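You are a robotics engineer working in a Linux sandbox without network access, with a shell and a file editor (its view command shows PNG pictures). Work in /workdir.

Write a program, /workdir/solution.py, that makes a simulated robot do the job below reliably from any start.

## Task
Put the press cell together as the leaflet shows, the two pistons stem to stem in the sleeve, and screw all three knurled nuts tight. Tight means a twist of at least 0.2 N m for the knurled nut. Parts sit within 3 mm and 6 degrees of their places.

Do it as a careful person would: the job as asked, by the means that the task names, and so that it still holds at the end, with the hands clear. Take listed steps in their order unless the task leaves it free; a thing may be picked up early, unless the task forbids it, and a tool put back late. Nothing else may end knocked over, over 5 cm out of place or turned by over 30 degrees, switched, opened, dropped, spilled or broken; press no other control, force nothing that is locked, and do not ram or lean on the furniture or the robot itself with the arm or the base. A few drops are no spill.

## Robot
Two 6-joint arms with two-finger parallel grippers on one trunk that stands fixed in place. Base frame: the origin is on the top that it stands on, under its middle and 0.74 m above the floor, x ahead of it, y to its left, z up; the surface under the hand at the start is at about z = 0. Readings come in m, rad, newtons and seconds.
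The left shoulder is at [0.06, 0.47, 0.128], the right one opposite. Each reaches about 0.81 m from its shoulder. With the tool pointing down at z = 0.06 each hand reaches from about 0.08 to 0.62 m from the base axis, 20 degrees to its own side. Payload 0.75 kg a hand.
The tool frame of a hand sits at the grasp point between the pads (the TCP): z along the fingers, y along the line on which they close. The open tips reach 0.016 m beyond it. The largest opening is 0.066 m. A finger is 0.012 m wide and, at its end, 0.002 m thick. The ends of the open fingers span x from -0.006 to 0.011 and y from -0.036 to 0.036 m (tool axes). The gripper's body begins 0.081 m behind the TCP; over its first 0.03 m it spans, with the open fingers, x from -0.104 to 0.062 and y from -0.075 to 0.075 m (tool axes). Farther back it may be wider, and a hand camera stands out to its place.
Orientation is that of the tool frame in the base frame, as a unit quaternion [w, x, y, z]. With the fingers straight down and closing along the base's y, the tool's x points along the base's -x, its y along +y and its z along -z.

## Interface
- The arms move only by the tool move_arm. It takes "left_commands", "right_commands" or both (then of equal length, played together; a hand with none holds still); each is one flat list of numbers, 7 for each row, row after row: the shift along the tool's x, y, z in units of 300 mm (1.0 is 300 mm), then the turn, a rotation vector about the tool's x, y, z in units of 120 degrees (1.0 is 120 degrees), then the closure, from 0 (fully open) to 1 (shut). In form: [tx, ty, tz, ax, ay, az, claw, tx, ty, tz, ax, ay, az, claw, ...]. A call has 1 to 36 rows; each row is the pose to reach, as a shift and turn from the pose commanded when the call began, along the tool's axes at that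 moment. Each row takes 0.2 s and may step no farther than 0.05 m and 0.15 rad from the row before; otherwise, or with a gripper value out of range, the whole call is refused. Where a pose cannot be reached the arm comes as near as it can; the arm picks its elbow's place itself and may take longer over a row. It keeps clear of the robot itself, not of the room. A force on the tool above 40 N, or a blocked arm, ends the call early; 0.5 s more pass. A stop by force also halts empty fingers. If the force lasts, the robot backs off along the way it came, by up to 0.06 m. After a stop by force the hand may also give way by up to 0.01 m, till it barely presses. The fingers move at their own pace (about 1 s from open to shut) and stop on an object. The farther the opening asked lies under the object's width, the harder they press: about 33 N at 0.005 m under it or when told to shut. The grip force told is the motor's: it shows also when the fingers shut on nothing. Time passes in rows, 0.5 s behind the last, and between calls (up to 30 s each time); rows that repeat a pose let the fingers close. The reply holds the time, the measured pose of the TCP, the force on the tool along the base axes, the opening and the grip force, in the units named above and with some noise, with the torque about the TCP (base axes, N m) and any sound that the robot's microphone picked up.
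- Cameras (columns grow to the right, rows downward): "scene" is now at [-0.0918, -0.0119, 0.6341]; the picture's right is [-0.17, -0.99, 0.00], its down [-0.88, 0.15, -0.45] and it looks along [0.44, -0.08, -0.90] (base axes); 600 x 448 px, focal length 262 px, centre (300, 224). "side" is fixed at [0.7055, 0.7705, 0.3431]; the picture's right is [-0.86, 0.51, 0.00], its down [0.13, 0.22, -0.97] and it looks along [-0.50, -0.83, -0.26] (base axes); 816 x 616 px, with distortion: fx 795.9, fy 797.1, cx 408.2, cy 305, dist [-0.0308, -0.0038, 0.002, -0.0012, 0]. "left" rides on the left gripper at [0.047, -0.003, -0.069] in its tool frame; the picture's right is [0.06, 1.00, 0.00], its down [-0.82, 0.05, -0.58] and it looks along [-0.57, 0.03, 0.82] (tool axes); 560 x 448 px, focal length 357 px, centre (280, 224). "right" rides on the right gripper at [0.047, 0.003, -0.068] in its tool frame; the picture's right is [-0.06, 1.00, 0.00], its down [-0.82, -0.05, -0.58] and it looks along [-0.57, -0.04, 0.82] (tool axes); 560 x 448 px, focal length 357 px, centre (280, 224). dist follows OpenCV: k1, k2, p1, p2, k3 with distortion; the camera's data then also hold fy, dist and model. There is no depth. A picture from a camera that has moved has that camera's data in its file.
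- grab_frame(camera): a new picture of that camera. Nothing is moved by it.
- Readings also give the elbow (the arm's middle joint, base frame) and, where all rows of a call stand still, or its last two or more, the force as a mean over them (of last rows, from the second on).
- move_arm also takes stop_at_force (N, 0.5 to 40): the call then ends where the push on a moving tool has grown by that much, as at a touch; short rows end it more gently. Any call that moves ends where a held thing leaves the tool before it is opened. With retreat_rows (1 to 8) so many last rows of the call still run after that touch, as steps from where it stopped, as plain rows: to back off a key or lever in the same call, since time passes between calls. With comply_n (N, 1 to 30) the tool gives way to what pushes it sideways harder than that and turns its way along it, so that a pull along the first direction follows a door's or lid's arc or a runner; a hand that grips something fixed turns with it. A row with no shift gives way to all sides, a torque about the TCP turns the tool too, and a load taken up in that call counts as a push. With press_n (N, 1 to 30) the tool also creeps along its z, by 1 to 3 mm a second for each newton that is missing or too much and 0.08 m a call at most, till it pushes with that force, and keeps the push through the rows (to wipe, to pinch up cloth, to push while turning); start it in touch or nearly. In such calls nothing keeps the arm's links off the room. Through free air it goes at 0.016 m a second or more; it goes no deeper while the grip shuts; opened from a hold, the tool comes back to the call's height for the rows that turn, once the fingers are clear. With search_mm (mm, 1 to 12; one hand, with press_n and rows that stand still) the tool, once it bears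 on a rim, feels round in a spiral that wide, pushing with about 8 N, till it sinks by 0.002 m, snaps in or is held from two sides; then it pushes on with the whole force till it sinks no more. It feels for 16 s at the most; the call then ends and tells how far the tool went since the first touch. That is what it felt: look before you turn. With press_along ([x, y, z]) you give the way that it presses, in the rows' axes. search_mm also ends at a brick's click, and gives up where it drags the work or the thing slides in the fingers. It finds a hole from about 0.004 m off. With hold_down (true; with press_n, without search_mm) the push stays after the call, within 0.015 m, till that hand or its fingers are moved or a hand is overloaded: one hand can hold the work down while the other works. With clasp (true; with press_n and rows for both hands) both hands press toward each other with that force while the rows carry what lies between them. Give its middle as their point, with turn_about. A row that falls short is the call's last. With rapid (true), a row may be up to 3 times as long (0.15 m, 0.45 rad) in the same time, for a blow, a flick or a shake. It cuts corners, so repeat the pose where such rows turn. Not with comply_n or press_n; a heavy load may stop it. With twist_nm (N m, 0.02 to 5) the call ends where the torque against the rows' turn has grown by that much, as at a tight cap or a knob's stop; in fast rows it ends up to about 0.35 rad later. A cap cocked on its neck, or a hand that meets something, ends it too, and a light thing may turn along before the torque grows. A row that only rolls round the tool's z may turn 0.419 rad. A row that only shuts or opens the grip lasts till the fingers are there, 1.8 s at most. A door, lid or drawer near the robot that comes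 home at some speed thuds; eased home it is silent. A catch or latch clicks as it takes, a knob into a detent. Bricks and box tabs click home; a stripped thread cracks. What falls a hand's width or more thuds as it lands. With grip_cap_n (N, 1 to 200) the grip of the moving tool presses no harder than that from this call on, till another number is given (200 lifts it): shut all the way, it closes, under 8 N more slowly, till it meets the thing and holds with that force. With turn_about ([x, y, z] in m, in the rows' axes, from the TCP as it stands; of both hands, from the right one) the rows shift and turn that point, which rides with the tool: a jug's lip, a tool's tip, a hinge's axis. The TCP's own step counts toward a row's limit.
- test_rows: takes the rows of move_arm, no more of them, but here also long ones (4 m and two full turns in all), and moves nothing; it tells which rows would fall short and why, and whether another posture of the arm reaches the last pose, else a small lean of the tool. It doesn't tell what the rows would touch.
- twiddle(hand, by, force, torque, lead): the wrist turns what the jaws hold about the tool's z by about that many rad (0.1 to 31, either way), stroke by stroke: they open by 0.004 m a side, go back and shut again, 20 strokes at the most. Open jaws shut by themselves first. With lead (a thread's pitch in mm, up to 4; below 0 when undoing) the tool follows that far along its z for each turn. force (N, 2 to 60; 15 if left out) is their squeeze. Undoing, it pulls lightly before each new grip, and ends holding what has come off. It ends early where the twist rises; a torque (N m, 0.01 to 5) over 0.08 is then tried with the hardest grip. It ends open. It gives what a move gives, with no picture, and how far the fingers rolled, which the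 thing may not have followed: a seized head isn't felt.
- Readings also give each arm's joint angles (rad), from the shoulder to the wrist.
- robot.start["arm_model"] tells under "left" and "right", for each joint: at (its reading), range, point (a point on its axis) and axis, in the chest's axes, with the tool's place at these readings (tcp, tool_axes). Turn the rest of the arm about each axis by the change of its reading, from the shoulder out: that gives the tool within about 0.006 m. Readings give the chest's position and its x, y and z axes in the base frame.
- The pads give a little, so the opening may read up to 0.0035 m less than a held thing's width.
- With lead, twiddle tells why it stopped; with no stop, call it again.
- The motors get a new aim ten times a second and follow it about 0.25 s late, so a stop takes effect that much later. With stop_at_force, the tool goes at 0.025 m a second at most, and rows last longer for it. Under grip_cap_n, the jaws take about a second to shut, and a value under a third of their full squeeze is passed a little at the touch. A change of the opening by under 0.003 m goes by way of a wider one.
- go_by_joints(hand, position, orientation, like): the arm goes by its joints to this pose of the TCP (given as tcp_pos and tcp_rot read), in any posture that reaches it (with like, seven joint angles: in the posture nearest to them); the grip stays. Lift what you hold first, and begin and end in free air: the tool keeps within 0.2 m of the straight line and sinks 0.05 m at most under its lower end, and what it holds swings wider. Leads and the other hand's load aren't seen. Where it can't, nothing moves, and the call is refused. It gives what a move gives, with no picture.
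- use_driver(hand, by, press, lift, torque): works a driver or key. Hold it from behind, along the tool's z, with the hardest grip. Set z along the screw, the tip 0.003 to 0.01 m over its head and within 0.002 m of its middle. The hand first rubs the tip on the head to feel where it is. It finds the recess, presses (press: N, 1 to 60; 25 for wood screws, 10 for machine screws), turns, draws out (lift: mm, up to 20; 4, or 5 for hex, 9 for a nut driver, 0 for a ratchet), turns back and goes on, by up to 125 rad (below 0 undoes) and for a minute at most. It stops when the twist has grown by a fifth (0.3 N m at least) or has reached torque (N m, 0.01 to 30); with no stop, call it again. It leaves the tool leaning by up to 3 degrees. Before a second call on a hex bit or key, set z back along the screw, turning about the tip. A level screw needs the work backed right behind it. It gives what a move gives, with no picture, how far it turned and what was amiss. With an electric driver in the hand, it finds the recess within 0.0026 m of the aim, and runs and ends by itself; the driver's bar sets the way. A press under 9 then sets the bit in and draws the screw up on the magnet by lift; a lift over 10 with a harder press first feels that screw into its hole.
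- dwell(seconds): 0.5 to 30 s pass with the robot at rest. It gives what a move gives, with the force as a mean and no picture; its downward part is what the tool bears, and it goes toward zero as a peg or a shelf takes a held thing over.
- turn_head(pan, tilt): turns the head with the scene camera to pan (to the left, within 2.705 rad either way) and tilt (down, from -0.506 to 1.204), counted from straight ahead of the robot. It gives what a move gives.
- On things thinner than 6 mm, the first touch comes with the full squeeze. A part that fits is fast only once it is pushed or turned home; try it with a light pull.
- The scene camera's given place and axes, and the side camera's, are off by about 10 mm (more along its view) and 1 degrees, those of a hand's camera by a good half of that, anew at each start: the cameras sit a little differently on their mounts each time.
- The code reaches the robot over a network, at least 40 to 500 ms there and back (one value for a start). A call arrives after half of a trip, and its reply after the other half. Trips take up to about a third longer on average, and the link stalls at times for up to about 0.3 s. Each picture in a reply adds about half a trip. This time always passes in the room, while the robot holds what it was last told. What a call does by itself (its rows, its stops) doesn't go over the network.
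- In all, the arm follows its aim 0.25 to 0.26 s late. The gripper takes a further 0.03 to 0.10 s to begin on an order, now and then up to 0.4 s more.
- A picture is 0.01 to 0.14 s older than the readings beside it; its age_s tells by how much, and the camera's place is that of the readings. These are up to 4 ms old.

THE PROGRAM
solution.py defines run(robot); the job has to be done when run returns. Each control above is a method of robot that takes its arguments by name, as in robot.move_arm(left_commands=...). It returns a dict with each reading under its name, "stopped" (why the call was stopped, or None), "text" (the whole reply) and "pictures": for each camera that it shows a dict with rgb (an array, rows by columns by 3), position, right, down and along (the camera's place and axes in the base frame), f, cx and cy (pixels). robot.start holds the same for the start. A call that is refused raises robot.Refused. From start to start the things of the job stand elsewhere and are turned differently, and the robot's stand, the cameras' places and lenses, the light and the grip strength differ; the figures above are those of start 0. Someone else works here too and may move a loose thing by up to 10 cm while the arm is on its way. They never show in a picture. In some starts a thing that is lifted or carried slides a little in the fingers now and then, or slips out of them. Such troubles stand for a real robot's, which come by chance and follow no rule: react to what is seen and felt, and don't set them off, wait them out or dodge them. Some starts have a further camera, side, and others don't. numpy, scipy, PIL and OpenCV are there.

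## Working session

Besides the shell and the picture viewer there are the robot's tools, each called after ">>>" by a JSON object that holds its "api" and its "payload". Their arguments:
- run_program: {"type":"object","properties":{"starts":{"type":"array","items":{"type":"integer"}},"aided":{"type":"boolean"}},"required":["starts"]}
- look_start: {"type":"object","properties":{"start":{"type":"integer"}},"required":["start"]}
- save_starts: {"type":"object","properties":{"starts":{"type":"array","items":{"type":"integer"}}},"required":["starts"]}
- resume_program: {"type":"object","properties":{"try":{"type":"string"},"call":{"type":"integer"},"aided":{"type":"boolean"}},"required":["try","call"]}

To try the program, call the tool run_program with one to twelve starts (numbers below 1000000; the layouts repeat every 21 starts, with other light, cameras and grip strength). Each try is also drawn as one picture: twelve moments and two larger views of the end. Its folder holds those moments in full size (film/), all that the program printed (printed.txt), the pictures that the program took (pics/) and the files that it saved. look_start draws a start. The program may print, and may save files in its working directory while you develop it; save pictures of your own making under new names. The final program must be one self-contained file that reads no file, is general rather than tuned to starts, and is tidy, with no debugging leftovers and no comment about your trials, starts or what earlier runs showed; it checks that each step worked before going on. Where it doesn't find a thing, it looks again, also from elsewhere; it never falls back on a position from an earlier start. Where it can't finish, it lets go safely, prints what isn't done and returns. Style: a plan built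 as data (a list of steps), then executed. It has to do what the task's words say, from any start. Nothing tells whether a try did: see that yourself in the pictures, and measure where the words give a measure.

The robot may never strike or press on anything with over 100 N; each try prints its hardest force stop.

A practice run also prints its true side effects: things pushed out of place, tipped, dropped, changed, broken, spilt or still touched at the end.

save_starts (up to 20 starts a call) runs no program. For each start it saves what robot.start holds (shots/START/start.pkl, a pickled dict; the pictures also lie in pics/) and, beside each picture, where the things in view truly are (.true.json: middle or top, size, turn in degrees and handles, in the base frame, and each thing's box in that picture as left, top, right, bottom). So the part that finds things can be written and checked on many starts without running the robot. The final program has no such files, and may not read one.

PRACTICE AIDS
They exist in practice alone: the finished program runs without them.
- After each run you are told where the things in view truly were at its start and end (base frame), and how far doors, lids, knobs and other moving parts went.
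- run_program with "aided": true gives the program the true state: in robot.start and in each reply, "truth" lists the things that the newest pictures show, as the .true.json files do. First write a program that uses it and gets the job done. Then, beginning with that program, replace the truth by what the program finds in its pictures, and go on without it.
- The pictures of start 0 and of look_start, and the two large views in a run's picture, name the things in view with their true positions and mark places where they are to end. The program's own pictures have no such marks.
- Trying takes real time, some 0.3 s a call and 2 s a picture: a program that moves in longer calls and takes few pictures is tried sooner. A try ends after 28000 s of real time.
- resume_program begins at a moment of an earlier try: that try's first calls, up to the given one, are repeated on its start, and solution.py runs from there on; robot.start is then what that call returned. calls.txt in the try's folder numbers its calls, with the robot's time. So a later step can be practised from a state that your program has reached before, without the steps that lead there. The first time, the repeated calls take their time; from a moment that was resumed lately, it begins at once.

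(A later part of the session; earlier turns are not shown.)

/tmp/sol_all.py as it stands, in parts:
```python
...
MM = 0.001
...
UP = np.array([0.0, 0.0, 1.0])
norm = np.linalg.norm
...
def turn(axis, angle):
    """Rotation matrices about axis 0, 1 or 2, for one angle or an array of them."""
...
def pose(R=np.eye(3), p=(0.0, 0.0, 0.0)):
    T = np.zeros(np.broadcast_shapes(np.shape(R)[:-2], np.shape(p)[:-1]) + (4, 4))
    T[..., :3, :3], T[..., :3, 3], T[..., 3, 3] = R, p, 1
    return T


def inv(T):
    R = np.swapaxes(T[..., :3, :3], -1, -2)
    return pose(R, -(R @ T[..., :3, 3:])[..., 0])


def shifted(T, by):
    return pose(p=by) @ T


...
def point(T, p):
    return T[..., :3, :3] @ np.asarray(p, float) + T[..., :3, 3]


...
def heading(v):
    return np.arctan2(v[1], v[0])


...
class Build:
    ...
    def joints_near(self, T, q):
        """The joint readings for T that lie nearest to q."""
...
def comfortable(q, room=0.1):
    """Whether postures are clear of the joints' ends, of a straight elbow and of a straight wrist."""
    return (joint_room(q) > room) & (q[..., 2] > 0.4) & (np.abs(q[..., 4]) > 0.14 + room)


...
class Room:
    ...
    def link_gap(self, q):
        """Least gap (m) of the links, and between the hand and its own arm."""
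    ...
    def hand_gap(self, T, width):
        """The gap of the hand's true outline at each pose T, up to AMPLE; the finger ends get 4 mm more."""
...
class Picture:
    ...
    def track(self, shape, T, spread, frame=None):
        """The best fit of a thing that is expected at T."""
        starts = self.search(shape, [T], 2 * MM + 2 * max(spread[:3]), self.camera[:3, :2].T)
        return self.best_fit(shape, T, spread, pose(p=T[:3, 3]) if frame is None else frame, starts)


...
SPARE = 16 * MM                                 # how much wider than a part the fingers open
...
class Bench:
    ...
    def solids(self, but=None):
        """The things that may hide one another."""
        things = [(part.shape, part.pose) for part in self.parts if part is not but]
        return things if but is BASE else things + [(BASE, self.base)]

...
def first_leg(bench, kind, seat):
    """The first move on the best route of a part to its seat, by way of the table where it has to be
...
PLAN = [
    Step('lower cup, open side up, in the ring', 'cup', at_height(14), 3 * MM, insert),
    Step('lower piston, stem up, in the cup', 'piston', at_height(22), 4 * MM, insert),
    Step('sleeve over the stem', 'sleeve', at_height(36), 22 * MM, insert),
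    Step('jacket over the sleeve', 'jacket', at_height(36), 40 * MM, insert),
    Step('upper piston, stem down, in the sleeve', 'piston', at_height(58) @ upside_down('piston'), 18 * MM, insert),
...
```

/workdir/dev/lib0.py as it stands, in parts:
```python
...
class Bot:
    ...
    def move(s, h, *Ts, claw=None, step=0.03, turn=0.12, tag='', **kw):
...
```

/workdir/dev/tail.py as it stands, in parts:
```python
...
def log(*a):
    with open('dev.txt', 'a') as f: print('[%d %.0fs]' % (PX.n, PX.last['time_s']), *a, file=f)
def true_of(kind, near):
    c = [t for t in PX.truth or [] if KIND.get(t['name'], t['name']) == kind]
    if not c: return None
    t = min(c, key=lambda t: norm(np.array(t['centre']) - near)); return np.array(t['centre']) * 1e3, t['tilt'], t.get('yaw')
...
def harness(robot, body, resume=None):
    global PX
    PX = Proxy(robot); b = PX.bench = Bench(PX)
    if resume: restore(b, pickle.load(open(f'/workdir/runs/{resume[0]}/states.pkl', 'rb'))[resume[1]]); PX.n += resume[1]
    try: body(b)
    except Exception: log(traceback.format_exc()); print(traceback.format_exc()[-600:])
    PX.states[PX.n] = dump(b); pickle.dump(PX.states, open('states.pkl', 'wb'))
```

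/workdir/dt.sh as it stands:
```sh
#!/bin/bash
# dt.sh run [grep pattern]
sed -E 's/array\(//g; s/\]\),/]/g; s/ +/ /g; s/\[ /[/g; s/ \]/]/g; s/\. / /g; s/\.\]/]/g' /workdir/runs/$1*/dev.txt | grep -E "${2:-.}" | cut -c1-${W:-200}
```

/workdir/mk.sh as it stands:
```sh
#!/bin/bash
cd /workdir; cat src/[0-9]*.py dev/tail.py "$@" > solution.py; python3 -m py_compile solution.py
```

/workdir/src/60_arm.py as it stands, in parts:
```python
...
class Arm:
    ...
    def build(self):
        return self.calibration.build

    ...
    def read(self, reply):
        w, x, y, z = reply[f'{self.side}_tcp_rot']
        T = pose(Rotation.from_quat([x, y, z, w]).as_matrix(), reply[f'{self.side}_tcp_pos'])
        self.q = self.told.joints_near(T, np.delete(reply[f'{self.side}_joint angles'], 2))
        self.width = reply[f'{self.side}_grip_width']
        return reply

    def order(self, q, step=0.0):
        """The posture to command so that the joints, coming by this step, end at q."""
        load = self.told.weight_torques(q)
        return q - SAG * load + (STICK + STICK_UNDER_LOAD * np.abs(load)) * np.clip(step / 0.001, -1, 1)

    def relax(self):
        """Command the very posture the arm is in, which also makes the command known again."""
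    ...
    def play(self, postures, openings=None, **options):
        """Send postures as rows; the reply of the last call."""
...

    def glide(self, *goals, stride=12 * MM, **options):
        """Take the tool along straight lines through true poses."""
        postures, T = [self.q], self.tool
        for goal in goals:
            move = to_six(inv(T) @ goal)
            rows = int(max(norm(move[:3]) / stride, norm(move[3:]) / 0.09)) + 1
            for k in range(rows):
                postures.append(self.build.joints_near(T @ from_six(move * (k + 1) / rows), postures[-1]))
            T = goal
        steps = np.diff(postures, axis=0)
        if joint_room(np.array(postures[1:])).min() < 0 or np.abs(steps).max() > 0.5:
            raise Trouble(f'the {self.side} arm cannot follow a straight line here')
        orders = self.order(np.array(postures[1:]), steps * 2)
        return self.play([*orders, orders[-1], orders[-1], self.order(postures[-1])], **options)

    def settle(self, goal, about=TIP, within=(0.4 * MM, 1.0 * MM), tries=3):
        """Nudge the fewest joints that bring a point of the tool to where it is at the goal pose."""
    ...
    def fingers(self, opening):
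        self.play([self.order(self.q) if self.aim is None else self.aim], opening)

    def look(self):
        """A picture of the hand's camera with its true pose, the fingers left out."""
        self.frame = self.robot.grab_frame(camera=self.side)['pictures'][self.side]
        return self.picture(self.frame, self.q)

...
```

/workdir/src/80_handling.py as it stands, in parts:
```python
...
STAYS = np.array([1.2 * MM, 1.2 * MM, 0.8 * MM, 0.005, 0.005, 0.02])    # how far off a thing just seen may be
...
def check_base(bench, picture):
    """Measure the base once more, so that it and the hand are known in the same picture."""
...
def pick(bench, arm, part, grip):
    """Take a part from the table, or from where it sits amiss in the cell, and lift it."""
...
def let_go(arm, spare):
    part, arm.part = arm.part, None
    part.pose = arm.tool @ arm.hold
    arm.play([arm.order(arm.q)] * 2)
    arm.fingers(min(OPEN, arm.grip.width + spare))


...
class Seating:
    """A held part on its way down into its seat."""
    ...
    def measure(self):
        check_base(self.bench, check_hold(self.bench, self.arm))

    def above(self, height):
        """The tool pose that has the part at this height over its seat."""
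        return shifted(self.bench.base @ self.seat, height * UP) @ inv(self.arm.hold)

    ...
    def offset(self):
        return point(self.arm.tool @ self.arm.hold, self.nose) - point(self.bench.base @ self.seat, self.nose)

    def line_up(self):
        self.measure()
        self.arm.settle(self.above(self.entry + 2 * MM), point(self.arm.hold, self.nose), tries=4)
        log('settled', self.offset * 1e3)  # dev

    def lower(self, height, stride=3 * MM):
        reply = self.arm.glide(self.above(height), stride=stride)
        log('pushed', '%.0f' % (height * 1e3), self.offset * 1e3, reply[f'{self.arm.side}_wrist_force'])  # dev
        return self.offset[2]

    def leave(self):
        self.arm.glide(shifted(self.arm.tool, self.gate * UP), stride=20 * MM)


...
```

```bash
cd /workdir && cat src/75_routes.py src/80_handling.py src/90_plan.py dev/tail.py dev/e10.py dev/e8.py dev/e9.py
```

```text
# ---------------------------------------------------------------- from the table to the seat

Leg = namedtuple('Leg', 'part arm grip rest')   # rest: where it is put down, or None for its seat
REGRASP_COST = 25


def first_leg(bench, kind, seat):
    """The first move on the best route of a part to its seat, by way of the table where it has to be
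    turned over or passed to the other arm."""
    parts = [part for part in bench.parts if part.kind == kind and not part.seated]
    parts = [part for part in parts if bench.in_cell(part.middle)] or parts
    holds = list(itertools.product(bench.arms, GRIPS[kind]))

    def costs(at, part=None):
        rooms = {arm: bench.room(arm, without=part, alone=True) for arm in bench.arms}
        reaches = [best_reach(rooms[arm], kind, at, grip, bench.in_cell(at[:3, 3])) for arm, grip in holds]
        return [reach.cost + grip.cost / 2 if reach else np.inf for reach, (_, grip) in zip(reaches, holds)]

    starts, rests = np.array([costs(part.pose, part) for part in parts]), [None]
    stops, onward = np.array([costs(bench.base @ seat)]), np.zeros(1)
    if np.isinf(starts + stops).all():
        for spot in bench.free_spots(kind):
            bearings = [heading(sign * (spot - arm.build.root[:3, 3])) for arm in bench.arms for sign in (1, -1)]
            rests += [resting(kind, spot, tilt, bearing) for tilt in TILTS[kind][:3]
                      for bearing in (bearings if tilt == 90 or kind == 'plate' else [0])]
        stops = np.vstack([stops, *(costs(rest) for rest in rests[1:])])
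        between = (stops[:, None] + stops).min(2) + REGRASP_COST
        onward = np.r_[0, between[1:, 0]]
        for _ in range(3):
            onward = np.minimum(onward, (between + onward).min(1))
    totals = starts[:, None] + stops + onward[:, None]
    if np.isinf(totals).all():
        raise Trouble(f'no arm can bring a {kind} to its seat')
    part, stop, hold = np.unravel_index(totals.argmin(), totals.shape)
    log('leg', kind, parts[part].middle * 1e3, holds[hold][0].side, 'grip', hold % len(GRIPS[kind]) // len(LEANS), LEANS[hold % len(GRIPS[kind]) % len(LEANS)], 'cost %.1f %.1f %.1f' % (starts[part, hold], stops[stop, hold], onward[stop]), rests[stop] if rests[stop] is None else (rests[stop][:3, 3] * 1e3, rests[stop][:3, 2]))  # dev
    return Leg(parts[part], *holds[hold], rests[stop])


# ---------------------------------------------------------------- handling the parts

SEEN = 0.45                                     # the least score of a fit that is believed
STAYS = np.array([1.2 * MM, 1.2 * MM, 0.8 * MM, 0.005, 0.005, 0.02])    # how far off a thing just seen may be
HELD_FAST = np.array([0.6 * MM, 0.4 * MM, 0.6 * MM, 0.01, 0.012, 0.01])
HELD_LOOSELY = np.array([4 * MM, 0.5 * MM, 4 * MM, 0.02, 0.12, 0.02])
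PADS = pose(p=TIP - 6 * MM * UP)


def sight(bench, arm, part, near=False):
    """Measure where a part stands, from close by or from a viewpoint."""
    picture = arm.look()
    picture.solids = bench.solids(but=part)
    if near or bench.in_cell(part.middle):
        fit = picture.track(part.shape, part.pose, STAYS)
    else:
        upright = abs(part.pose[2, 2]) > 0.9 and part.kind != 'plate'
        turns = pose(turn(2, np.array([0] if upright else range(-20, 21, 4)) * DEG), part.middle)
        fit = picture.locate(part.shape, turns @ shifted(part.pose, -part.middle), 20 * MM, ON_TABLE)
    log('sight', part.kind, '%.2f' % fit.score, fit.points, (fit.pose[:3, 3] - part.pose[:3, 3]) * 1e3, Part(part.kind, fit.pose).middle * 1e3, true_of(part.kind, part.middle))  # dev
    if fit.score > SEEN:
        part.pose = fit.pose
    elif not near or fit.points > 100:
        bench.lose(part)
        raise Trouble(f'the {part.kind} is not where it was seen last')


def check_grip(bench, arm):
    if arm.width < 5 * MM:
        kind = arm.part.kind
        bench.lose(arm.part)
        raise Trouble(f'the {kind} is not in the fingers')


def check_hold(bench, arm):
    """See how the part sits in the fingers; the picture."""
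    check_grip(bench, arm)
    picture, part = arm.look(), arm.part
    picture.solids = bench.solids(but=part)
    pads, expected = arm.tool @ PADS, arm.tool @ arm.hold
    fit = picture.track(part.shape, expected, HELD_FAST, pads)
    swung = pads @ pose(turn(1, np.arange(-15, 16, 3) * DEG)) @ inv(pads) @ expected
    slid = picture.best_fit(part.shape, expected, HELD_LOOSELY, pads,
                            picture.search(part.shape, swung, 10 * MM, pads[:3, [0, 2]].T, count=6))
    log('hold', part.kind, '%.2f' % fit.score, fit.points, six(inv(pads) @ fit.pose @ inv(expected) @ pads), 'loose %.2f' % slid.score, six(inv(pads) @ slid.pose @ inv(expected) @ pads), 'w %.1f' % (arm.width * 1e3))  # dev
    if slid.score > fit.score + 0.07:
        fit = slid
    if fit.score > SEEN:
        arm.hold = inv(arm.tool) @ fit.pose
    part.pose = arm.tool @ arm.hold
    log('    at', part.middle * 1e3, 'tilt %.1f' % (np.arccos(part.pose[2, 2]) / DEG), true_of(part.kind, part.middle))  # dev
    return picture


def check_base(bench, picture):
    """Measure the base once more, so that it and the hand are known in the same picture."""
    picture.solids = bench.solids(but=BASE)
    fit = picture.track(BASE, bench.base, BASE_STAYS)
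    log('    base %.2f' % fit.score, fit.points, six(pose(p=-bench.base[:3, 3]) @ fit.pose @ inv(bench.base) @ pose(p=bench.base[:3, 3])), fit.pose[:3, 3] * 1e3, true_of('press cell base', bench.base[:3, 3]))  # dev
    if fit.score > SEEN:
        bench.move_base(fit.pose)


def pick(bench, arm, part, grip):
    """Take a part from the table, or from where it sits amiss in the cell, and lift it."""
    in_cell = bench.in_cell(part.middle)
    opening = min(OPEN, grip.width + (SPARE / 2 if in_cell else SPARE))

    def grasp(near=None):
        reach = best_reach(bench.room(arm, without=part), part.kind, part.pose, grip, in_cell, near)
        if reach is None:
            raise Trouble(f'the {part.kind} cannot be gripped as planned')
        return reach

    def before(tool):
        return shifted(tool, (GATE - lowest(part.kind, part.pose)) * UP) if in_cell else tool @ STAND_OFF

    bench.take_turn(arm)
    reach = grasp()
    if not in_cell:
        bench.go_and_see(arm, part.middle, reach.q)
        sight(bench, arm, part)
        reach = grasp(reach.q)
    bench.travel(arm, arm.build.joints_near(before(reach.tool), reach.q), opening)
    was = part.middle
    if not in_cell:
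        sight(bench, arm, part, near=True)
    tool = shifted(reach.tool, part.middle - was)
    arm.glide(before(tool), tool)
    miss = arm.settle(tool, within=(0.6 * MM, 0.6 * MM))
    log('at grasp', miss * 1e3)  # dev
    sight(bench, arm, part, near=True)
    held = inv(arm.tool) @ part.pose
    arm.fingers(0.0)
    if abs(arm.width - grip.width + 1.5 * MM) > 3.5 * MM:
        arm.fingers(opening)
        arm.glide(before(tool))
        raise Trouble(f'the fingers did not close on the {part.kind} as expected')
    arm.part, arm.hold, arm.grip = part, centred(part.kind, held, grip), grip
    arm.glide(shifted(arm.tool, (before(tool)[2, 3] - tool[2, 3] if in_cell else 45 * MM) * UP), stride=20 * MM)
    check_hold(bench, arm)


def centred(kind, held, grip):
    """The pose in the tool frame that a part takes when the fingers close on it."""
    ideal = grip.hold @ inv(symmetries(kind))
    move = to_six(inv(PADS) @ held @ inv(ideal) @ PADS)
    if kind == 'plate':
        move = move[np.argmin(norm(move[:, 3:], axis=1))]
        return PADS @ from_six(move * [1, 0, 1, 0, 1, 0]) @ inv(PADS) @ grip.hold
    axis = held[:3, 2] * [1, 0, 1]
    return pose(swing(held[:3, 2], axis / norm(axis)) @ held[:3, :3], held[:3, 3] * [1, 0, 1])


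def bring(bench, arm, at, height, in_cell=False):
    """Carry the part to that height over a pose; the pose, turned as the hand will have it."""
    reach = best_reach(bench.room(arm), arm.part.kind, at, arm.grip._replace(hold=arm.hold), in_cell, arm.q)
    if reach is None:
        raise Trouble(f'the {arm.part.kind} cannot be placed as it sits in the fingers')
    bench.travel(arm, arm.build.joints_near(shifted(reach.tool, height * UP), reach.q))
    return reach.tool @ arm.hold


def let_go(arm, spare):
    part, arm.part = arm.part, None
    part.pose = arm.tool @ arm.hold
    arm.play([arm.order(arm.q)] * 2)
    arm.fingers(min(OPEN, arm.grip.width + spare))


def put_down(bench, arm, rest):
    part, rest = arm.part, bring(bench, arm, rest, 45 * MM)
    check_hold(bench, arm)
    arm.glide(shifted(rest, 3 * MM * UP) @ inv(arm.hold))
    arm.settle(shifted(rest, -0.5 * MM * UP) @ inv(arm.hold), within=(3 * MM, 0.5 * MM), tries=2)
    log('put at', six(inv(rest) @ arm.tool @ arm.hold))  # dev
    let_go(arm, SPARE)
    part.pose = shifted(rest, (part.pose[:3, 3] - rest[:3, 3]) * [1, 1, 0])
    arm.look(); log('left at', part.middle * 1e3, true_of(part.kind, part.middle))  # dev
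    arm.glide(arm.tool @ STAND_OFF, stride=15 * MM)
    arm.look(); log('left at', part.middle * 1e3, true_of(part.kind, part.middle))  # dev


class Seating:
    """A held part on its way down into its seat."""

    def __init__(self, bench, arm, step):
        self.bench, self.arm, self.entry, self.part = bench, arm, step.entry, arm.part
        self.gate = GATE - lowest(step.kind, step.seat)
        self.seat = inv(bench.base) @ bring(bench, arm, bench.base @ step.seat, self.gate, in_cell=True)
        self.nose = point(inv(self.seat), [*self.seat[:2, 3], lowest(step.kind, self.seat)])
        self.measure()
        arm.glide(self.above(self.gate), self.above(self.entry + 4 * MM))

    def measure(self):
        check_base(self.bench, check_hold(self.bench, self.arm))

    def above(self, height):
        """The tool pose that has the part at this height over its seat."""
        return shifted(self.bench.base @ self.seat, height * UP) @ inv(self.arm.hold)

    @property
    def offset(self):
        return point(self.arm.tool @ self.arm.hold, self.nose) - point(self.bench.base @ self.seat, self.nose)

    def line_up(self):
        self.measure()
        self.arm.settle(self.above(self.entry + 2 * MM), point(self.arm.hold, self.nose), tries=4)
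        log('settled', self.offset * 1e3)  # dev

    def lower(self, height, stride=3 * MM):
        reply = self.arm.glide(self.above(height), stride=stride)
        log('pushed', '%.0f' % (height * 1e3), self.offset * 1e3, reply[f'{self.arm.side}_wrist_force'])  # dev
        return self.offset[2]

    def leave(self):
        self.arm.glide(shifted(self.arm.tool, self.gate * UP), stride=20 * MM)


def insert(bench, arm, step):
    """Lower the held part into its seat, and let go once it has entered."""
    seating = Seating(bench, arm, step)
    for _ in range(3):
        seating.line_up()
        if seating.lower(step.entry - 8 * MM, 2 * MM) < max(step.entry - 4 * MM, step.entry / 2):
            break
        arm.glide(seating.above(step.entry + 4 * MM))
    else:
        raise Trouble(f'the {step.kind} does not enter its seat')
    if step.entry > 8 * MM:
        seating.lower(-2 * MM)
    let_go(arm, SPARE / 2)
    seating.leave()


def check_seated(bench, arm, part, step):
    """Look from the side whether a part sits in its seat."""
    seat = bench.base @ step.seat
    bench.go_and_see(arm, Part(part.kind, seat).middle, slants=(50 * DEG, 68 * DEG))
    picture = arm.look()
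    check_base(bench, picture)
    seat = bench.base @ step.seat
    picture.solids = bench.solids(but=part)
    middle = pose(p=Part(part.kind, seat).middle)
    home = picture.track(part.shape, seat, np.array([0.4 * MM] * 3 + [0.008] * 3), middle)
    free = picture.track(part.shape, seat, np.array([3 * MM] * 3 + [0.1, 0.1, 0.01]), middle)
    log('seated? %.2f' % home.score, home.points, 'free %.2f' % free.score, six(inv(middle) @ free.pose @ inv(seat) @ middle), true_of(part.kind, part.middle), true_of('press cell base', part.middle))  # dev
    part.pose, part.seated = seat, True


# ---------------------------------------------------------------- the plan

# seat: the part's pose on the base; entry: how far above that it meets its counterpart
Step = namedtuple('Step', 'name kind seat entry action')


def at_height(z, xy=(0, 0)):
    return pose(p=np.array([*xy, z]) * MM)


PLAN = [
    Step('lower cup, open side up, in the ring', 'cup', at_height(14), 3 * MM, insert),
    Step('lower piston, stem up, in the cup', 'piston', at_height(22), 4 * MM, insert),
    Step('sleeve over the stem', 'sleeve', at_height(36), 22 * MM, insert),
    Step('jacket over the sleeve', 'jacket', at_height(36), 40 * MM, insert),
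    Step('upper piston, stem down, in the sleeve', 'piston', at_height(58) @ upside_down('piston'), 18 * MM, insert),
    Step('upper cup, open side down, on the piston', 'cup', at_height(90) @ upside_down('cup'), 4 * MM, insert),
    Step('top plate over the three posts', 'plate', at_height(102.3), 22 * MM, insert),
] + [Step(f'nut {k + 1} screwed tight', 'nut', at_height(114.3, post), 10 * MM, None)
     for k, post in enumerate(POSTS)]


# ======================= dev harness
import json, pickle, time, traceback, os
np.set_printoptions(suppress=True, linewidth=200, precision=1)
KIND = {'insulating cup': 'cup', 'cell piston': 'piston', 'pellet sleeve': 'sleeve', 'steel jacket': 'jacket', 'three-armed top plate': 'plate', 'knurled nut': 'nut'}
class Proxy:
    def __init__(s, robot):
        s.r = robot; s.start = robot.start; s.Refused = robot.Refused; s.n = 0; s.f = open('log.jsonl', 'w'); s.truth = robot.start.get('truth'); s.last = robot.start; s.bench = None; s.states = {}
    def __getattr__(s, name):
        def call(**kw):
            if s.bench is not None: s.states[s.n] = dump(s.bench)
            r = getattr(s.r, name)(**kw); s.n += 1
            if 'left_tcp_pos' in r: s.last = r
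            if r.get('truth'): s.truth = r['truth']
            d = {k: v for k, v in r.items() if k not in ('pictures', 'arm_model') and (k != 'text' or name == 'twiddle' or len(kw) > 1 or r.get('stopped'))}
            d.update(n=s.n, call=name, kw={k: (len(v) // 7 if k.endswith('commands') else v) for k, v in kw.items()}, by=[f.name for f in traceback.extract_stack()[-7:-1]])
            s.f.write(json.dumps(d) + '\n'); s.f.flush()
            if r.get('stopped'): log(name, 'STOPPED', r['stopped'])
            return r
        return call
def dump(b):
    return dict(base=b.base, leaflet=b.leaflet, parts=[{k: v for k, v in vars(p).items() if k != 'shape'} for p in b.parts], extra={k: v for k, v in vars(b).items() if isinstance(v, (np.ndarray, float, int))},
                arms=[dict(told=a.calibration.told_mount, mount=a.calibration.mount, root=a.build.root, zeros=a.build.zeros, aim=a.aim, q=a.q, width=a.width, opening=a.opening, hold=a.hold, grip=a.grip and tuple(a.grip), part=b.parts.index(a.part) if a.part else None) for a in b.arms])
def restore(b, s):
    vars(b).update(s['extra']); b.base, b.leaflet, b.parts = s['base'], s['leaflet'], []
    for d in s['parts']: b.parts.append(Part(d['kind'], d['pose'])); vars(b.parts[-1]).update(d)
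    for a, d in zip(b.arms, s['arms']):
        c = a.calibration; c.told_mount, c.mount, c.build = d['told'], d['mount'], Build(a.side, d['root'], d['zeros'])
        a.grip = d.get('grip') and Grip(*d['grip'])
        a.aim, a.opening, a.hold, a.part, a.q, a.width = d['aim'], d['opening'], d['hold'], None if d['part'] is None else b.parts[d['part']], d['q'], d['width']
def from_truth(b, th):
    b.leaflet = pose(turn(2, 89 * DEG), [-.17, -.043, 0]) @ pose(p=[0, -.0965, 0])
    for t in th:
        T = pose(turn(2, t.get('yaw', 0) * DEG), [*t['centre'][:2], 0])
        if t['name'] == 'press cell base': b.base = T
        elif t['name'] == 'leaflet': b.leaflet = T @ pose(p=[0, -.0965, 0])
        elif t['name'] in KIND:
            k = KIND[t['name']]
            if k == 'plate': T = T @ pose(p=[0, -.0102, 0])
            b.parts.append(Part(k, T @ upside_down(k) if t['tilt'] > 90 else T))
def hull(b): b.table = cv2.convexHull((np.array([p.middle[:2] for p in b.parts] + [b.base[:2, 3], (0, .47), (0, -.47), (.16, .47), (.16, -.47)]) / MM).astype(np.float32))
def log(*a):
    with open('dev.txt', 'a') as f: print('[%d %.0fs]' % (PX.n, PX.last['time_s']), *a, file=f)
def true_of(kind, near):
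    c = [t for t in PX.truth or [] if KIND.get(t['name'], t['name']) == kind]
    if not c: return None
    t = min(c, key=lambda t: norm(np.array(t['centre']) - near)); return np.array(t['centre']) * 1e3, t['tilt'], t.get('yaw')
def six(T): return to_six(T) * np.r_[[1e3] * 3, [1 / DEG] * 3]
def harness(robot, body, resume=None):
    global PX
    PX = Proxy(robot); b = PX.bench = Bench(PX)
    if resume: restore(b, pickle.load(open(f'/workdir/runs/{resume[0]}/states.pkl', 'rb'))[resume[1]]); PX.n += resume[1]
    try: body(b)
    except Exception: log(traceback.format_exc()); print(traceback.format_exc()[-600:])
    PX.states[PX.n] = dump(b); pickle.dump(PX.states, open('states.pkl', 'wb'))
def body(b):
    stp = PLAN[7]; leg = first_leg(b, stp.kind, stp.seat); pick(b, leg.arm, leg.part, leg.grip); a = leg.arm
    s = Seating(b, a, stp); s.line_up(); log('stud', (b.base @ stp.seat)[:3, 3] * 1e3, 'hold', a.hold[:3, 3] * 1e3, a.hold[:3, 2] / DEG)
    def st(t, r):
        a.look(); log(t, 'q5 %.2f' % a.q[5], s.offset * 1e3, r['right_wrist_force'], r['right_moment'], 'w %.1f' % (a.width * 1e3), r.get('heard'), true_of('nut', a.tool[:3, 3]), true_of('press cell base', a.tool[:3, 3]))
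    def roll(to, height, opening=None, **kw):
        n = int(abs(to - a.q[5]) / 0.14) + 1
        g = a.build.joints_near(s.above(height), a.q); g[5] = to
        qs = np.linspace(a.q, g, n + 1)[1:]; qs[:, :5] = g[:5]
        return a.play(list(a.order(qs)) + [a.order(g)], opening, **kw)
    s.lower(4 * MM, 2 * MM); st('down', PX.last)
    st('back', roll(-2.8, 7 * MM))
    for to in (-2, -1, 0, 1.4, 2.8): st('fwd', roll(to, 3 * MM))
    z = s.offset[2]; st('pull', roll(2.8, z + 7 * MM))
    if s.offset[2] > z + 3 * MM: return
    st('rest', roll(2.8, z))
    a.fingers(0.034); st('back', roll(-2.8, z - MM)); a.fingers(0); st('fwd', roll(2.8, z - 2 * MM))
    for by in (12, 31):
        r = a.read(PX.twiddle(hand=a.side, by=by, lead=1.25, torque=0.3)); st('tw', r); log(r['text'].split('right_elbow')[1])
def run(robot): harness(robot, body, ('015_start3', 241))
def body(b):
    th = list(PX.start['truth']); from_truth(b, th); b.park(*b.arms)
    for pan in (0, 0.9, -0.9):
        PX.turn_head(pan=pan, tilt=1.2); PX.grab_frame(camera='scene'); th += [t for t in PX.truth if all(norm(np.subtract(t['centre'], o['centre'])) > .005 for o in th)]
    b.parts = []; from_truth(b, th); B0 = b.base; b.calibrate_arms()
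    log('base', six(inv(B0) @ b.base))
    for a in b.arms:
        log(a.side, len(a.calibration.views), a.build.zeros / DEG, six(inv(Build(a.side).root) @ a.build.root)); a.build.root = B0 @ inv(b.base) @ a.build.root
    b.base = B0; b.park(*b.arms); log('calibrated')
    for a in b.arms:
        b.take_turn(a); done = set()
        for p in sorted(b.parts, key=lambda p: heading(p.middle - a.build.root[:3, 3])):
            if p.middle[1] * SIDE[a.side] < 0: continue
            try:
                b.travel(a, b.view_of(a, p.middle)); a.look(); log('view', p.kind, p.middle * 1e3)
                if p.kind == 'cup':
                    for g in GRIPS['cup'][6::12]:
                        r = best_reach(b.room(a, without=p), 'cup', p.pose, g)
                        if r: b.travel(a, a.build.joints_near(r.tool @ STAND_OFF, r.q)); a.look(); log('standoff')
            except Exception: log(traceback.format_exc())
    b.park(*b.arms); PX.turn_head(pan=0, tilt=1.2); PX.grab_frame(camera='scene')
def run(robot): harness(robot, body)
def body(b):
    hull(b)
    for st in PLAN[5:7]:
        while True:
            t = time.time(); leg = first_leg(b, st.kind, st.seat); log('planned in %.0f s' % (time.time() - t))
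            pick(b, leg.arm, leg.part, leg.grip)
            if leg.rest is None: break
            put_down(b, leg.arm, leg.rest)
        insert(b, leg.arm, st); check_seated(b, leg.arm, leg.part, st)
    st = PLAN[7]; leg = first_leg(b, st.kind, st.seat); pick(b, leg.arm, leg.part, leg.grip); a = leg.arm
    s = Seating(b, a, st); s.line_up(); s.measure(); s.lower(st.entry - 5 * MM, 2 * MM); s.measure()
    for by in (6, 31, 31):
        r = a.read(PX.twiddle(hand=a.side, by=by, lead=1.25, torque=0.3)); a.look(); log(r['text'], a.q, s.offset * 1e3, true_of('nut', a.part.middle), true_of('press cell base', a.part.middle))
def run(robot): harness(robot, body, ('013_start3', 192))
```

```bash
cd /workdir && ./dt.sh 018 | tail -25; cat runs/018_start3/printed.txt | tail -20; ls runs/018_start3; ls runs
```

```text
[267 535s] fwd q5 -2.01 [1.5 -1.5 8.1] [4.6, 7.0, 8.6] [-0.37, 0.0, 0.04] w 24.0 None ([306., -11., 130] 0, -112.0) ([269., -36., 63] 0, -57.0)
[269 538s] fwd q5 -1.00 [0.7 -1.6 7.9] [6.9, 11.8, 10.6] [-0.38, 0.3, 0.04] w 24.0 None ([306., -11., 130] 0, -169.0) ([269., -36., 63] 0, -57.0)
[271 542s] fwd q5 -0.00 [0.1 -0.9 7.8] [-5.7, -11.8, -4.5] [0.25, -0.13, 0.08] w 24.0 None ([306., -11., 130] 0, 135.0) ([270., -36., 63] 0, -57.0)
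[273 545s] fwd q5 1.39 [0.8 -0.9 7.5] [4.5, 9.4, 9.6] [-0.52, 0.23, 0.09] w 24.0 None ([306., -12., 130] 0, 56.0) ([270., -36., 62] 0, -57.0)
[275 549s] fwd q5 2.79 [1.5 -1.3 7.2] [-0.5, -2.5, 1.2] [0.06, 0.03, 0.04] w 24.0 None ([306., -12., 129] 0, -24.0) ([270., -36., 62] 0, -57.0)
[277 550s] pull q5 2.80 [-1.3 -3.5 9.4] [-11.4, -19.7, -17.1] [0.22, -0.28, -0.03] w 24.0 None ([304., -14., 131] 1, -24.0) ([268., -37., 63] 1, -57.0)
[279 552s] rest q5 2.79 [0.6 -1.3 8.3] [4.0, 5.7, -1.2] [-0.28, 0.32, -0.01] w 24.0 None ([306., -12., 130] 0, -24.0) ([270., -36., 63] 0, -56.0)
[283 564s] back q5 -2.79 [1.4 -0.3 9.8] [-1.1, -2.9, -0.4] [-0.01, -0.01, -0.02] w 34.0 None ([306., -11., 129] 0, -26.0) ([270., -36., 62] 0, -56.0)
[287 576s] fwd q5 2.79 [1.8 -0.1 9.1] [-4.5, -7.6, -0.6] [0.21, -0.22, 0.06] w 24.0 None ([306., -11., 128] 0, 14.0) ([270., -36., 62] 0, -56.0)
[289 638s] tw q5 3.03 [1 -1.9 3.1] [2.3, 4.7, 1.3] [-0.04, 0.12, 0.05] w 58.5 None ([306., -11., 127] 0, 53.0) ([270., -36., 62] 0, -56.0)
[289 638s] : [0.162, -0.276, 0.3421]
chest position: [-0.0001, 0.0, 0.128]
chest axes: [[1.0, 0.0, 0.0], [0.0, 1.0, 0.0], [0.0, 0.0, 1.0]]
head pan, tilt: [0.086, 0.993]
fingers rolled: 5.777
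strokes: 6
[290 666s] twiddle STOPPED the arm has no room for the strokes
[291 666s] tw q5 2.90 [0.5 -2.7 1.3] [-0.4, -1.8, 1.3] [0.09, -0.22, 0.07] w 24.5 None ([306., -11., 127] 0, 52.0) ([270., -36., 62] 0, -56.0)
[291 666s] : [0.163, -0.277, 0.3419]
chest position: [-0.0001, 0.0, 0.128]
chest axes: [[1.0, 0.0, 0.0], [0.0, 1.0, 0.0], [0.0, 0.0, 1.0]]
head pan, tilt: [0.086, 0.993]
fingers rolled: 0.052
strokes: 3
stopped: the arm has no room for the strokes
calls.txt
dev.txt
film
film.png
log.jsonl
pics
printed.txt
solution.py
states.pkl
003_start7
004_start0
005_start0
006_start0
007_start0
007_start14
007_start2
008_start0
009_start0
010_start3
011_start3
012_start1
012_start11
012_start12
012_start19
012_start6
012_start8
013_start3
014_start3
015_start3
016_start3
017_start3
018_start3
```

```bash
cd /workdir && python3 - <<'EOF'
import re
p='src/60_arm.py'; s=open(p).read()
s=s.replace("def glide(self, *goals, stride=12 * MM, **options):","def glide(self, *goals, stride=12 * MM, swivel=0.09, **options):")
s=s.replace("norm(move[3:]) / 0.09)) + 1","norm(move[3:]) / swivel)) + 1")
s=s.replace('''        """Take the tool along straight lines through true poses."""''','''        """Take the tool along straight lines through true poses, by stride (m) and swivel (rad) a row."""''')
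open(p,'w').write(s)
p='src/80_handling.py'; s=open(p).read()
s=s.replace('''        self.measure()
        arm.glide(self.above(self.gate), self.above(self.entry + 4 * MM))

''','''        self.measure()

''')
s=s.replace('''    def above(self, height):
        """The tool pose that has the part at this height over its seat."""
        return shifted(self.bench.base @ self.seat, height * UP) @ inv(self.arm.hold)
''','''    def above(self, height, spin=0.0):
        """The tool pose that has the part at this height over its seat, turned clockwise by spin."""
        return shifted(self.bench.base @ self.seat @ pose(turn(2, -spin)), height * UP) @ inv(self.arm.hold)

    def approach(self):
        self.arm.glide(self.above(self.gate), self.above(self.entry + 4 * MM))
''')
s=s.replace('''    seating = Seating(bench, arm, step)
    for _ in range(3):''','''    seating = Seating(bench, arm, step)
    seating.approach()
    for _ in range(3):''')
open(p,'w').write(s)
EOF
cat > src/85_screw.py <<'EOF'


# ---------------------------------------------------------------- screwing a nut on

LEAD = 1.25 * MM / (2 * np.pi)                  # how far a nut sinks for each rad
TIGHT = 0.35                                    # N m at which a stroke ends


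class Screwing(Seating):
    """A nut that is turned down its stud, stroke by stroke."""

    def span(self):
        """How far the hand can turn back and on about the stud from where it is to be."""
        room, ends = self.bench.room(self.arm), []
        for sign in (-1, 1):
            spins, q = sign * np.arange(0, 6, 0.1), [self.arm.q]
            T = self.above(min(self.offset[2], self.entry), spins)
            for tool in T:
                q.append(self.arm.build.joints_near(tool, q[-1]))
            q = np.array(q[1:])
            free = (comfortable(q, 0.06) & (np.abs(q[:, 5]) < 2.9) & (room.link_gap(q) > 8 * MM)
                    & (room.hand_gap(T, self.arm.grip.width + SPARE / 2) > 3 * MM))
            ends.append(spins[max(0, np.argmin(np.append(free, False)) - 1)])
        return ends

    def spin(self, angle, start, end, swivel, **options):
        """Turn about the stud, going from one height to another."""
        rows = int(abs(angle) / swivel) + 1
        goals = [self.above(start + (end - start) * k / rows, angle * k / rows) for k in range(1, rows + 1)]
        before = self.arm.tool
        reply = self.arm.glide(*goals, stride=0.1, swivel=0.44, rapid=swivel > 0.13, **options)
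        self.seat = self.seat @ pose(turn(2, -angle))
        return reply

    def turn_back(self, height):
        back, on = self.span()
        self.spin(back, height, height, 0.35)
        self.sweep = on - back

    def stroke(self, swivel, **options):
        height = self.offset[2] - 2 * MM
        return self.spin(self.sweep, height, height - LEAD * self.sweep, swivel, **options)
EOF
cat > dev/e11.py <<'EOF'
def body(b):
    stp = PLAN[7]; leg = first_leg(b, stp.kind, stp.seat); pick(b, leg.arm, leg.part, leg.grip); a = leg.arm
    s = Screwing(b, a, stp)
    def st(t):
        r = PX.last; a.look(); log(t, 'q5 %.2f' % a.q[5], s.offset * 1e3, r['right_wrist_force'], r['right_moment'], 'w %.1f' % (a.width * 1e3), r.get('heard'), true_of('nut', a.tool[:3, 3]), true_of('press cell base', a.tool[:3, 3]))
    s.turn_back(s.gate); s.measure(); s.approach(); s.line_up(); s.lower(4 * MM, 2 * MM); st('down'); log('sweep', s.sweep)
    def pull():
        z = s.offset[2]; a.glide(shifted(a.tool, 4 * MM * UP), stride=MM); st('pull %.1f' % ((s.offset[2] - z) * 1e3))
    full = s.sweep
    pull(); s.line_up(); s.lower(4 * MM, 2 * MM); st('down')
    for k in range(3):
        s.sweep = 0.8; s.stroke(0.12, twist_nm=TIGHT); st('stroke'); pull(); s.lower(4 * MM, 2 * MM); st('down')
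    s.sweep = full - 2.4; s.stroke(0.12, twist_nm=TIGHT); st('stroke'); pull(); s.lower(5 * MM, 2 * MM); st('down')
    h = s.offset[2]
    for k in range(10):
        a.play([a.order(a.q)] * 2); a.fingers(0.035); a.hold = a.grip.hold
        R = inv(b.base @ s.seat) @ a.tool @ a.hold; s.seat = s.seat @ pose(turn(2, heading(R[:3, 0])))
        s.turn_back(h); a.part.pose = shifted(b.base @ s.seat, h * UP); pic = a.look(); check_base(b, pic)
        pic.solids = b.solids(but=a.part); E = shifted(b.base @ s.seat, h * UP); f = pic.track(a.part.shape, E, STAYS); log('nut %.2f' % f.score, f.points, 'h %.1f' % (h * 1e3), (f.pose - E)[:3, 3] * 1e3)
        a.settle(s.above(h), point(a.hold, s.nose), (0.6 * MM, 1.5 * MM)); a.fingers(0); st('grip')
        r = s.stroke(0.35 if k < 3 else 0.12, twist_nm=TIGHT); st('stroke'); h -= s.sweep * LEAD
        if r['stopped']: log(r['text']); break
    a.read(PX.dwell(seconds=1)); st('dwell')
    a.relax(); st('relaxed')
    q = a.q.copy()
    for k in range(12):
        q[5] += 0.004; a.play([a.order(q)] * 3); log('creep %.4f' % (q[5] - a.q[5]), '%.4f' % a.q[5], PX.last['right_moment'])
    st('end'); let_go(a, SPARE / 2); s.leave()
def run(robot): harness(robot, body, ('015_start3', 241))
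EOF
./mk.sh dev/e11.py
```

```text
(no output)
```

>>> {"api": "resume_program", "payload": {"try": "015_start3", "call": 241, "aided": true}}

```text
start 3: the program ran to its end; ended at 759 s after 147 calls; force stops 0; side effects: none; picture: runs/019_start3/film.png
truly, at the start (base frame, m): press cell base middle [0.269, -0.036, 0.062], turned -57.0 degrees; insulating cup middle [0.231, 0.08, 0.006], turned 35.0 degrees; cell piston middle [0.074, -0.061, 0.018], turned 171.0 degrees; pellet sleeve middle [0.132, 0.107, 0.02], turned -4.0 degrees; steel jacket middle [0.112, 0.269, 0.015], turned -6.0 degrees; cell piston middle [0.436, -0.277, 0.018], turned -89.0 degrees; insulating cup middle [0.346, -0.136, 0.006], turned -53.0 degrees; three-armed top plate middle [0.18, -0.255, 0.006], turned -47.0 degrees; knurled nut middle [0.284, -0.342, 0.009], turned 114.0 degrees; knurled nut middle [0.464, -0.089, 0.009], turned -31.0 degrees; knurled nut middle [0.251, -0.178, 0.009], turned -164.0 degrees; leaflet middle [0.503, 0.101, 0.133], turned -48.0 degrees
truly, at the end (base frame, m): press cell base middle [0.282, -0.041, 0.062], turned -73.0 degrees; insulating cup middle [0.281, -0.041, 0.02], turned 72.0 degrees; cell piston middle [0.281, -0.041, 0.04], turned 166.0 degrees; pellet sleeve middle [0.281, -0.042, 0.056], turned -154.0 degrees; steel jacket middle [0.281, -0.042, 0.051], turned -153.0 degrees; cell piston middle [0.282, -0.042, 0.076], turned -98.0 degrees; insulating cup middle [0.282, -0.042, 0.096], turned -78.0 degrees; three-armed top plate middle [0.291, -0.038, 0.108], turned -73.0 degrees; knurled nut middle [0.324, -0.028, 0.123], turned -135.0 degrees; knurled nut middle [0.464, -0.089, 0.009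], turned -31.0 degrees; knurled nut middle [0.251, -0.178, 0.009], turned -164.0 degrees; leaflet middle [0.503, 0.101, 0.133], turned -48.0 degrees
```

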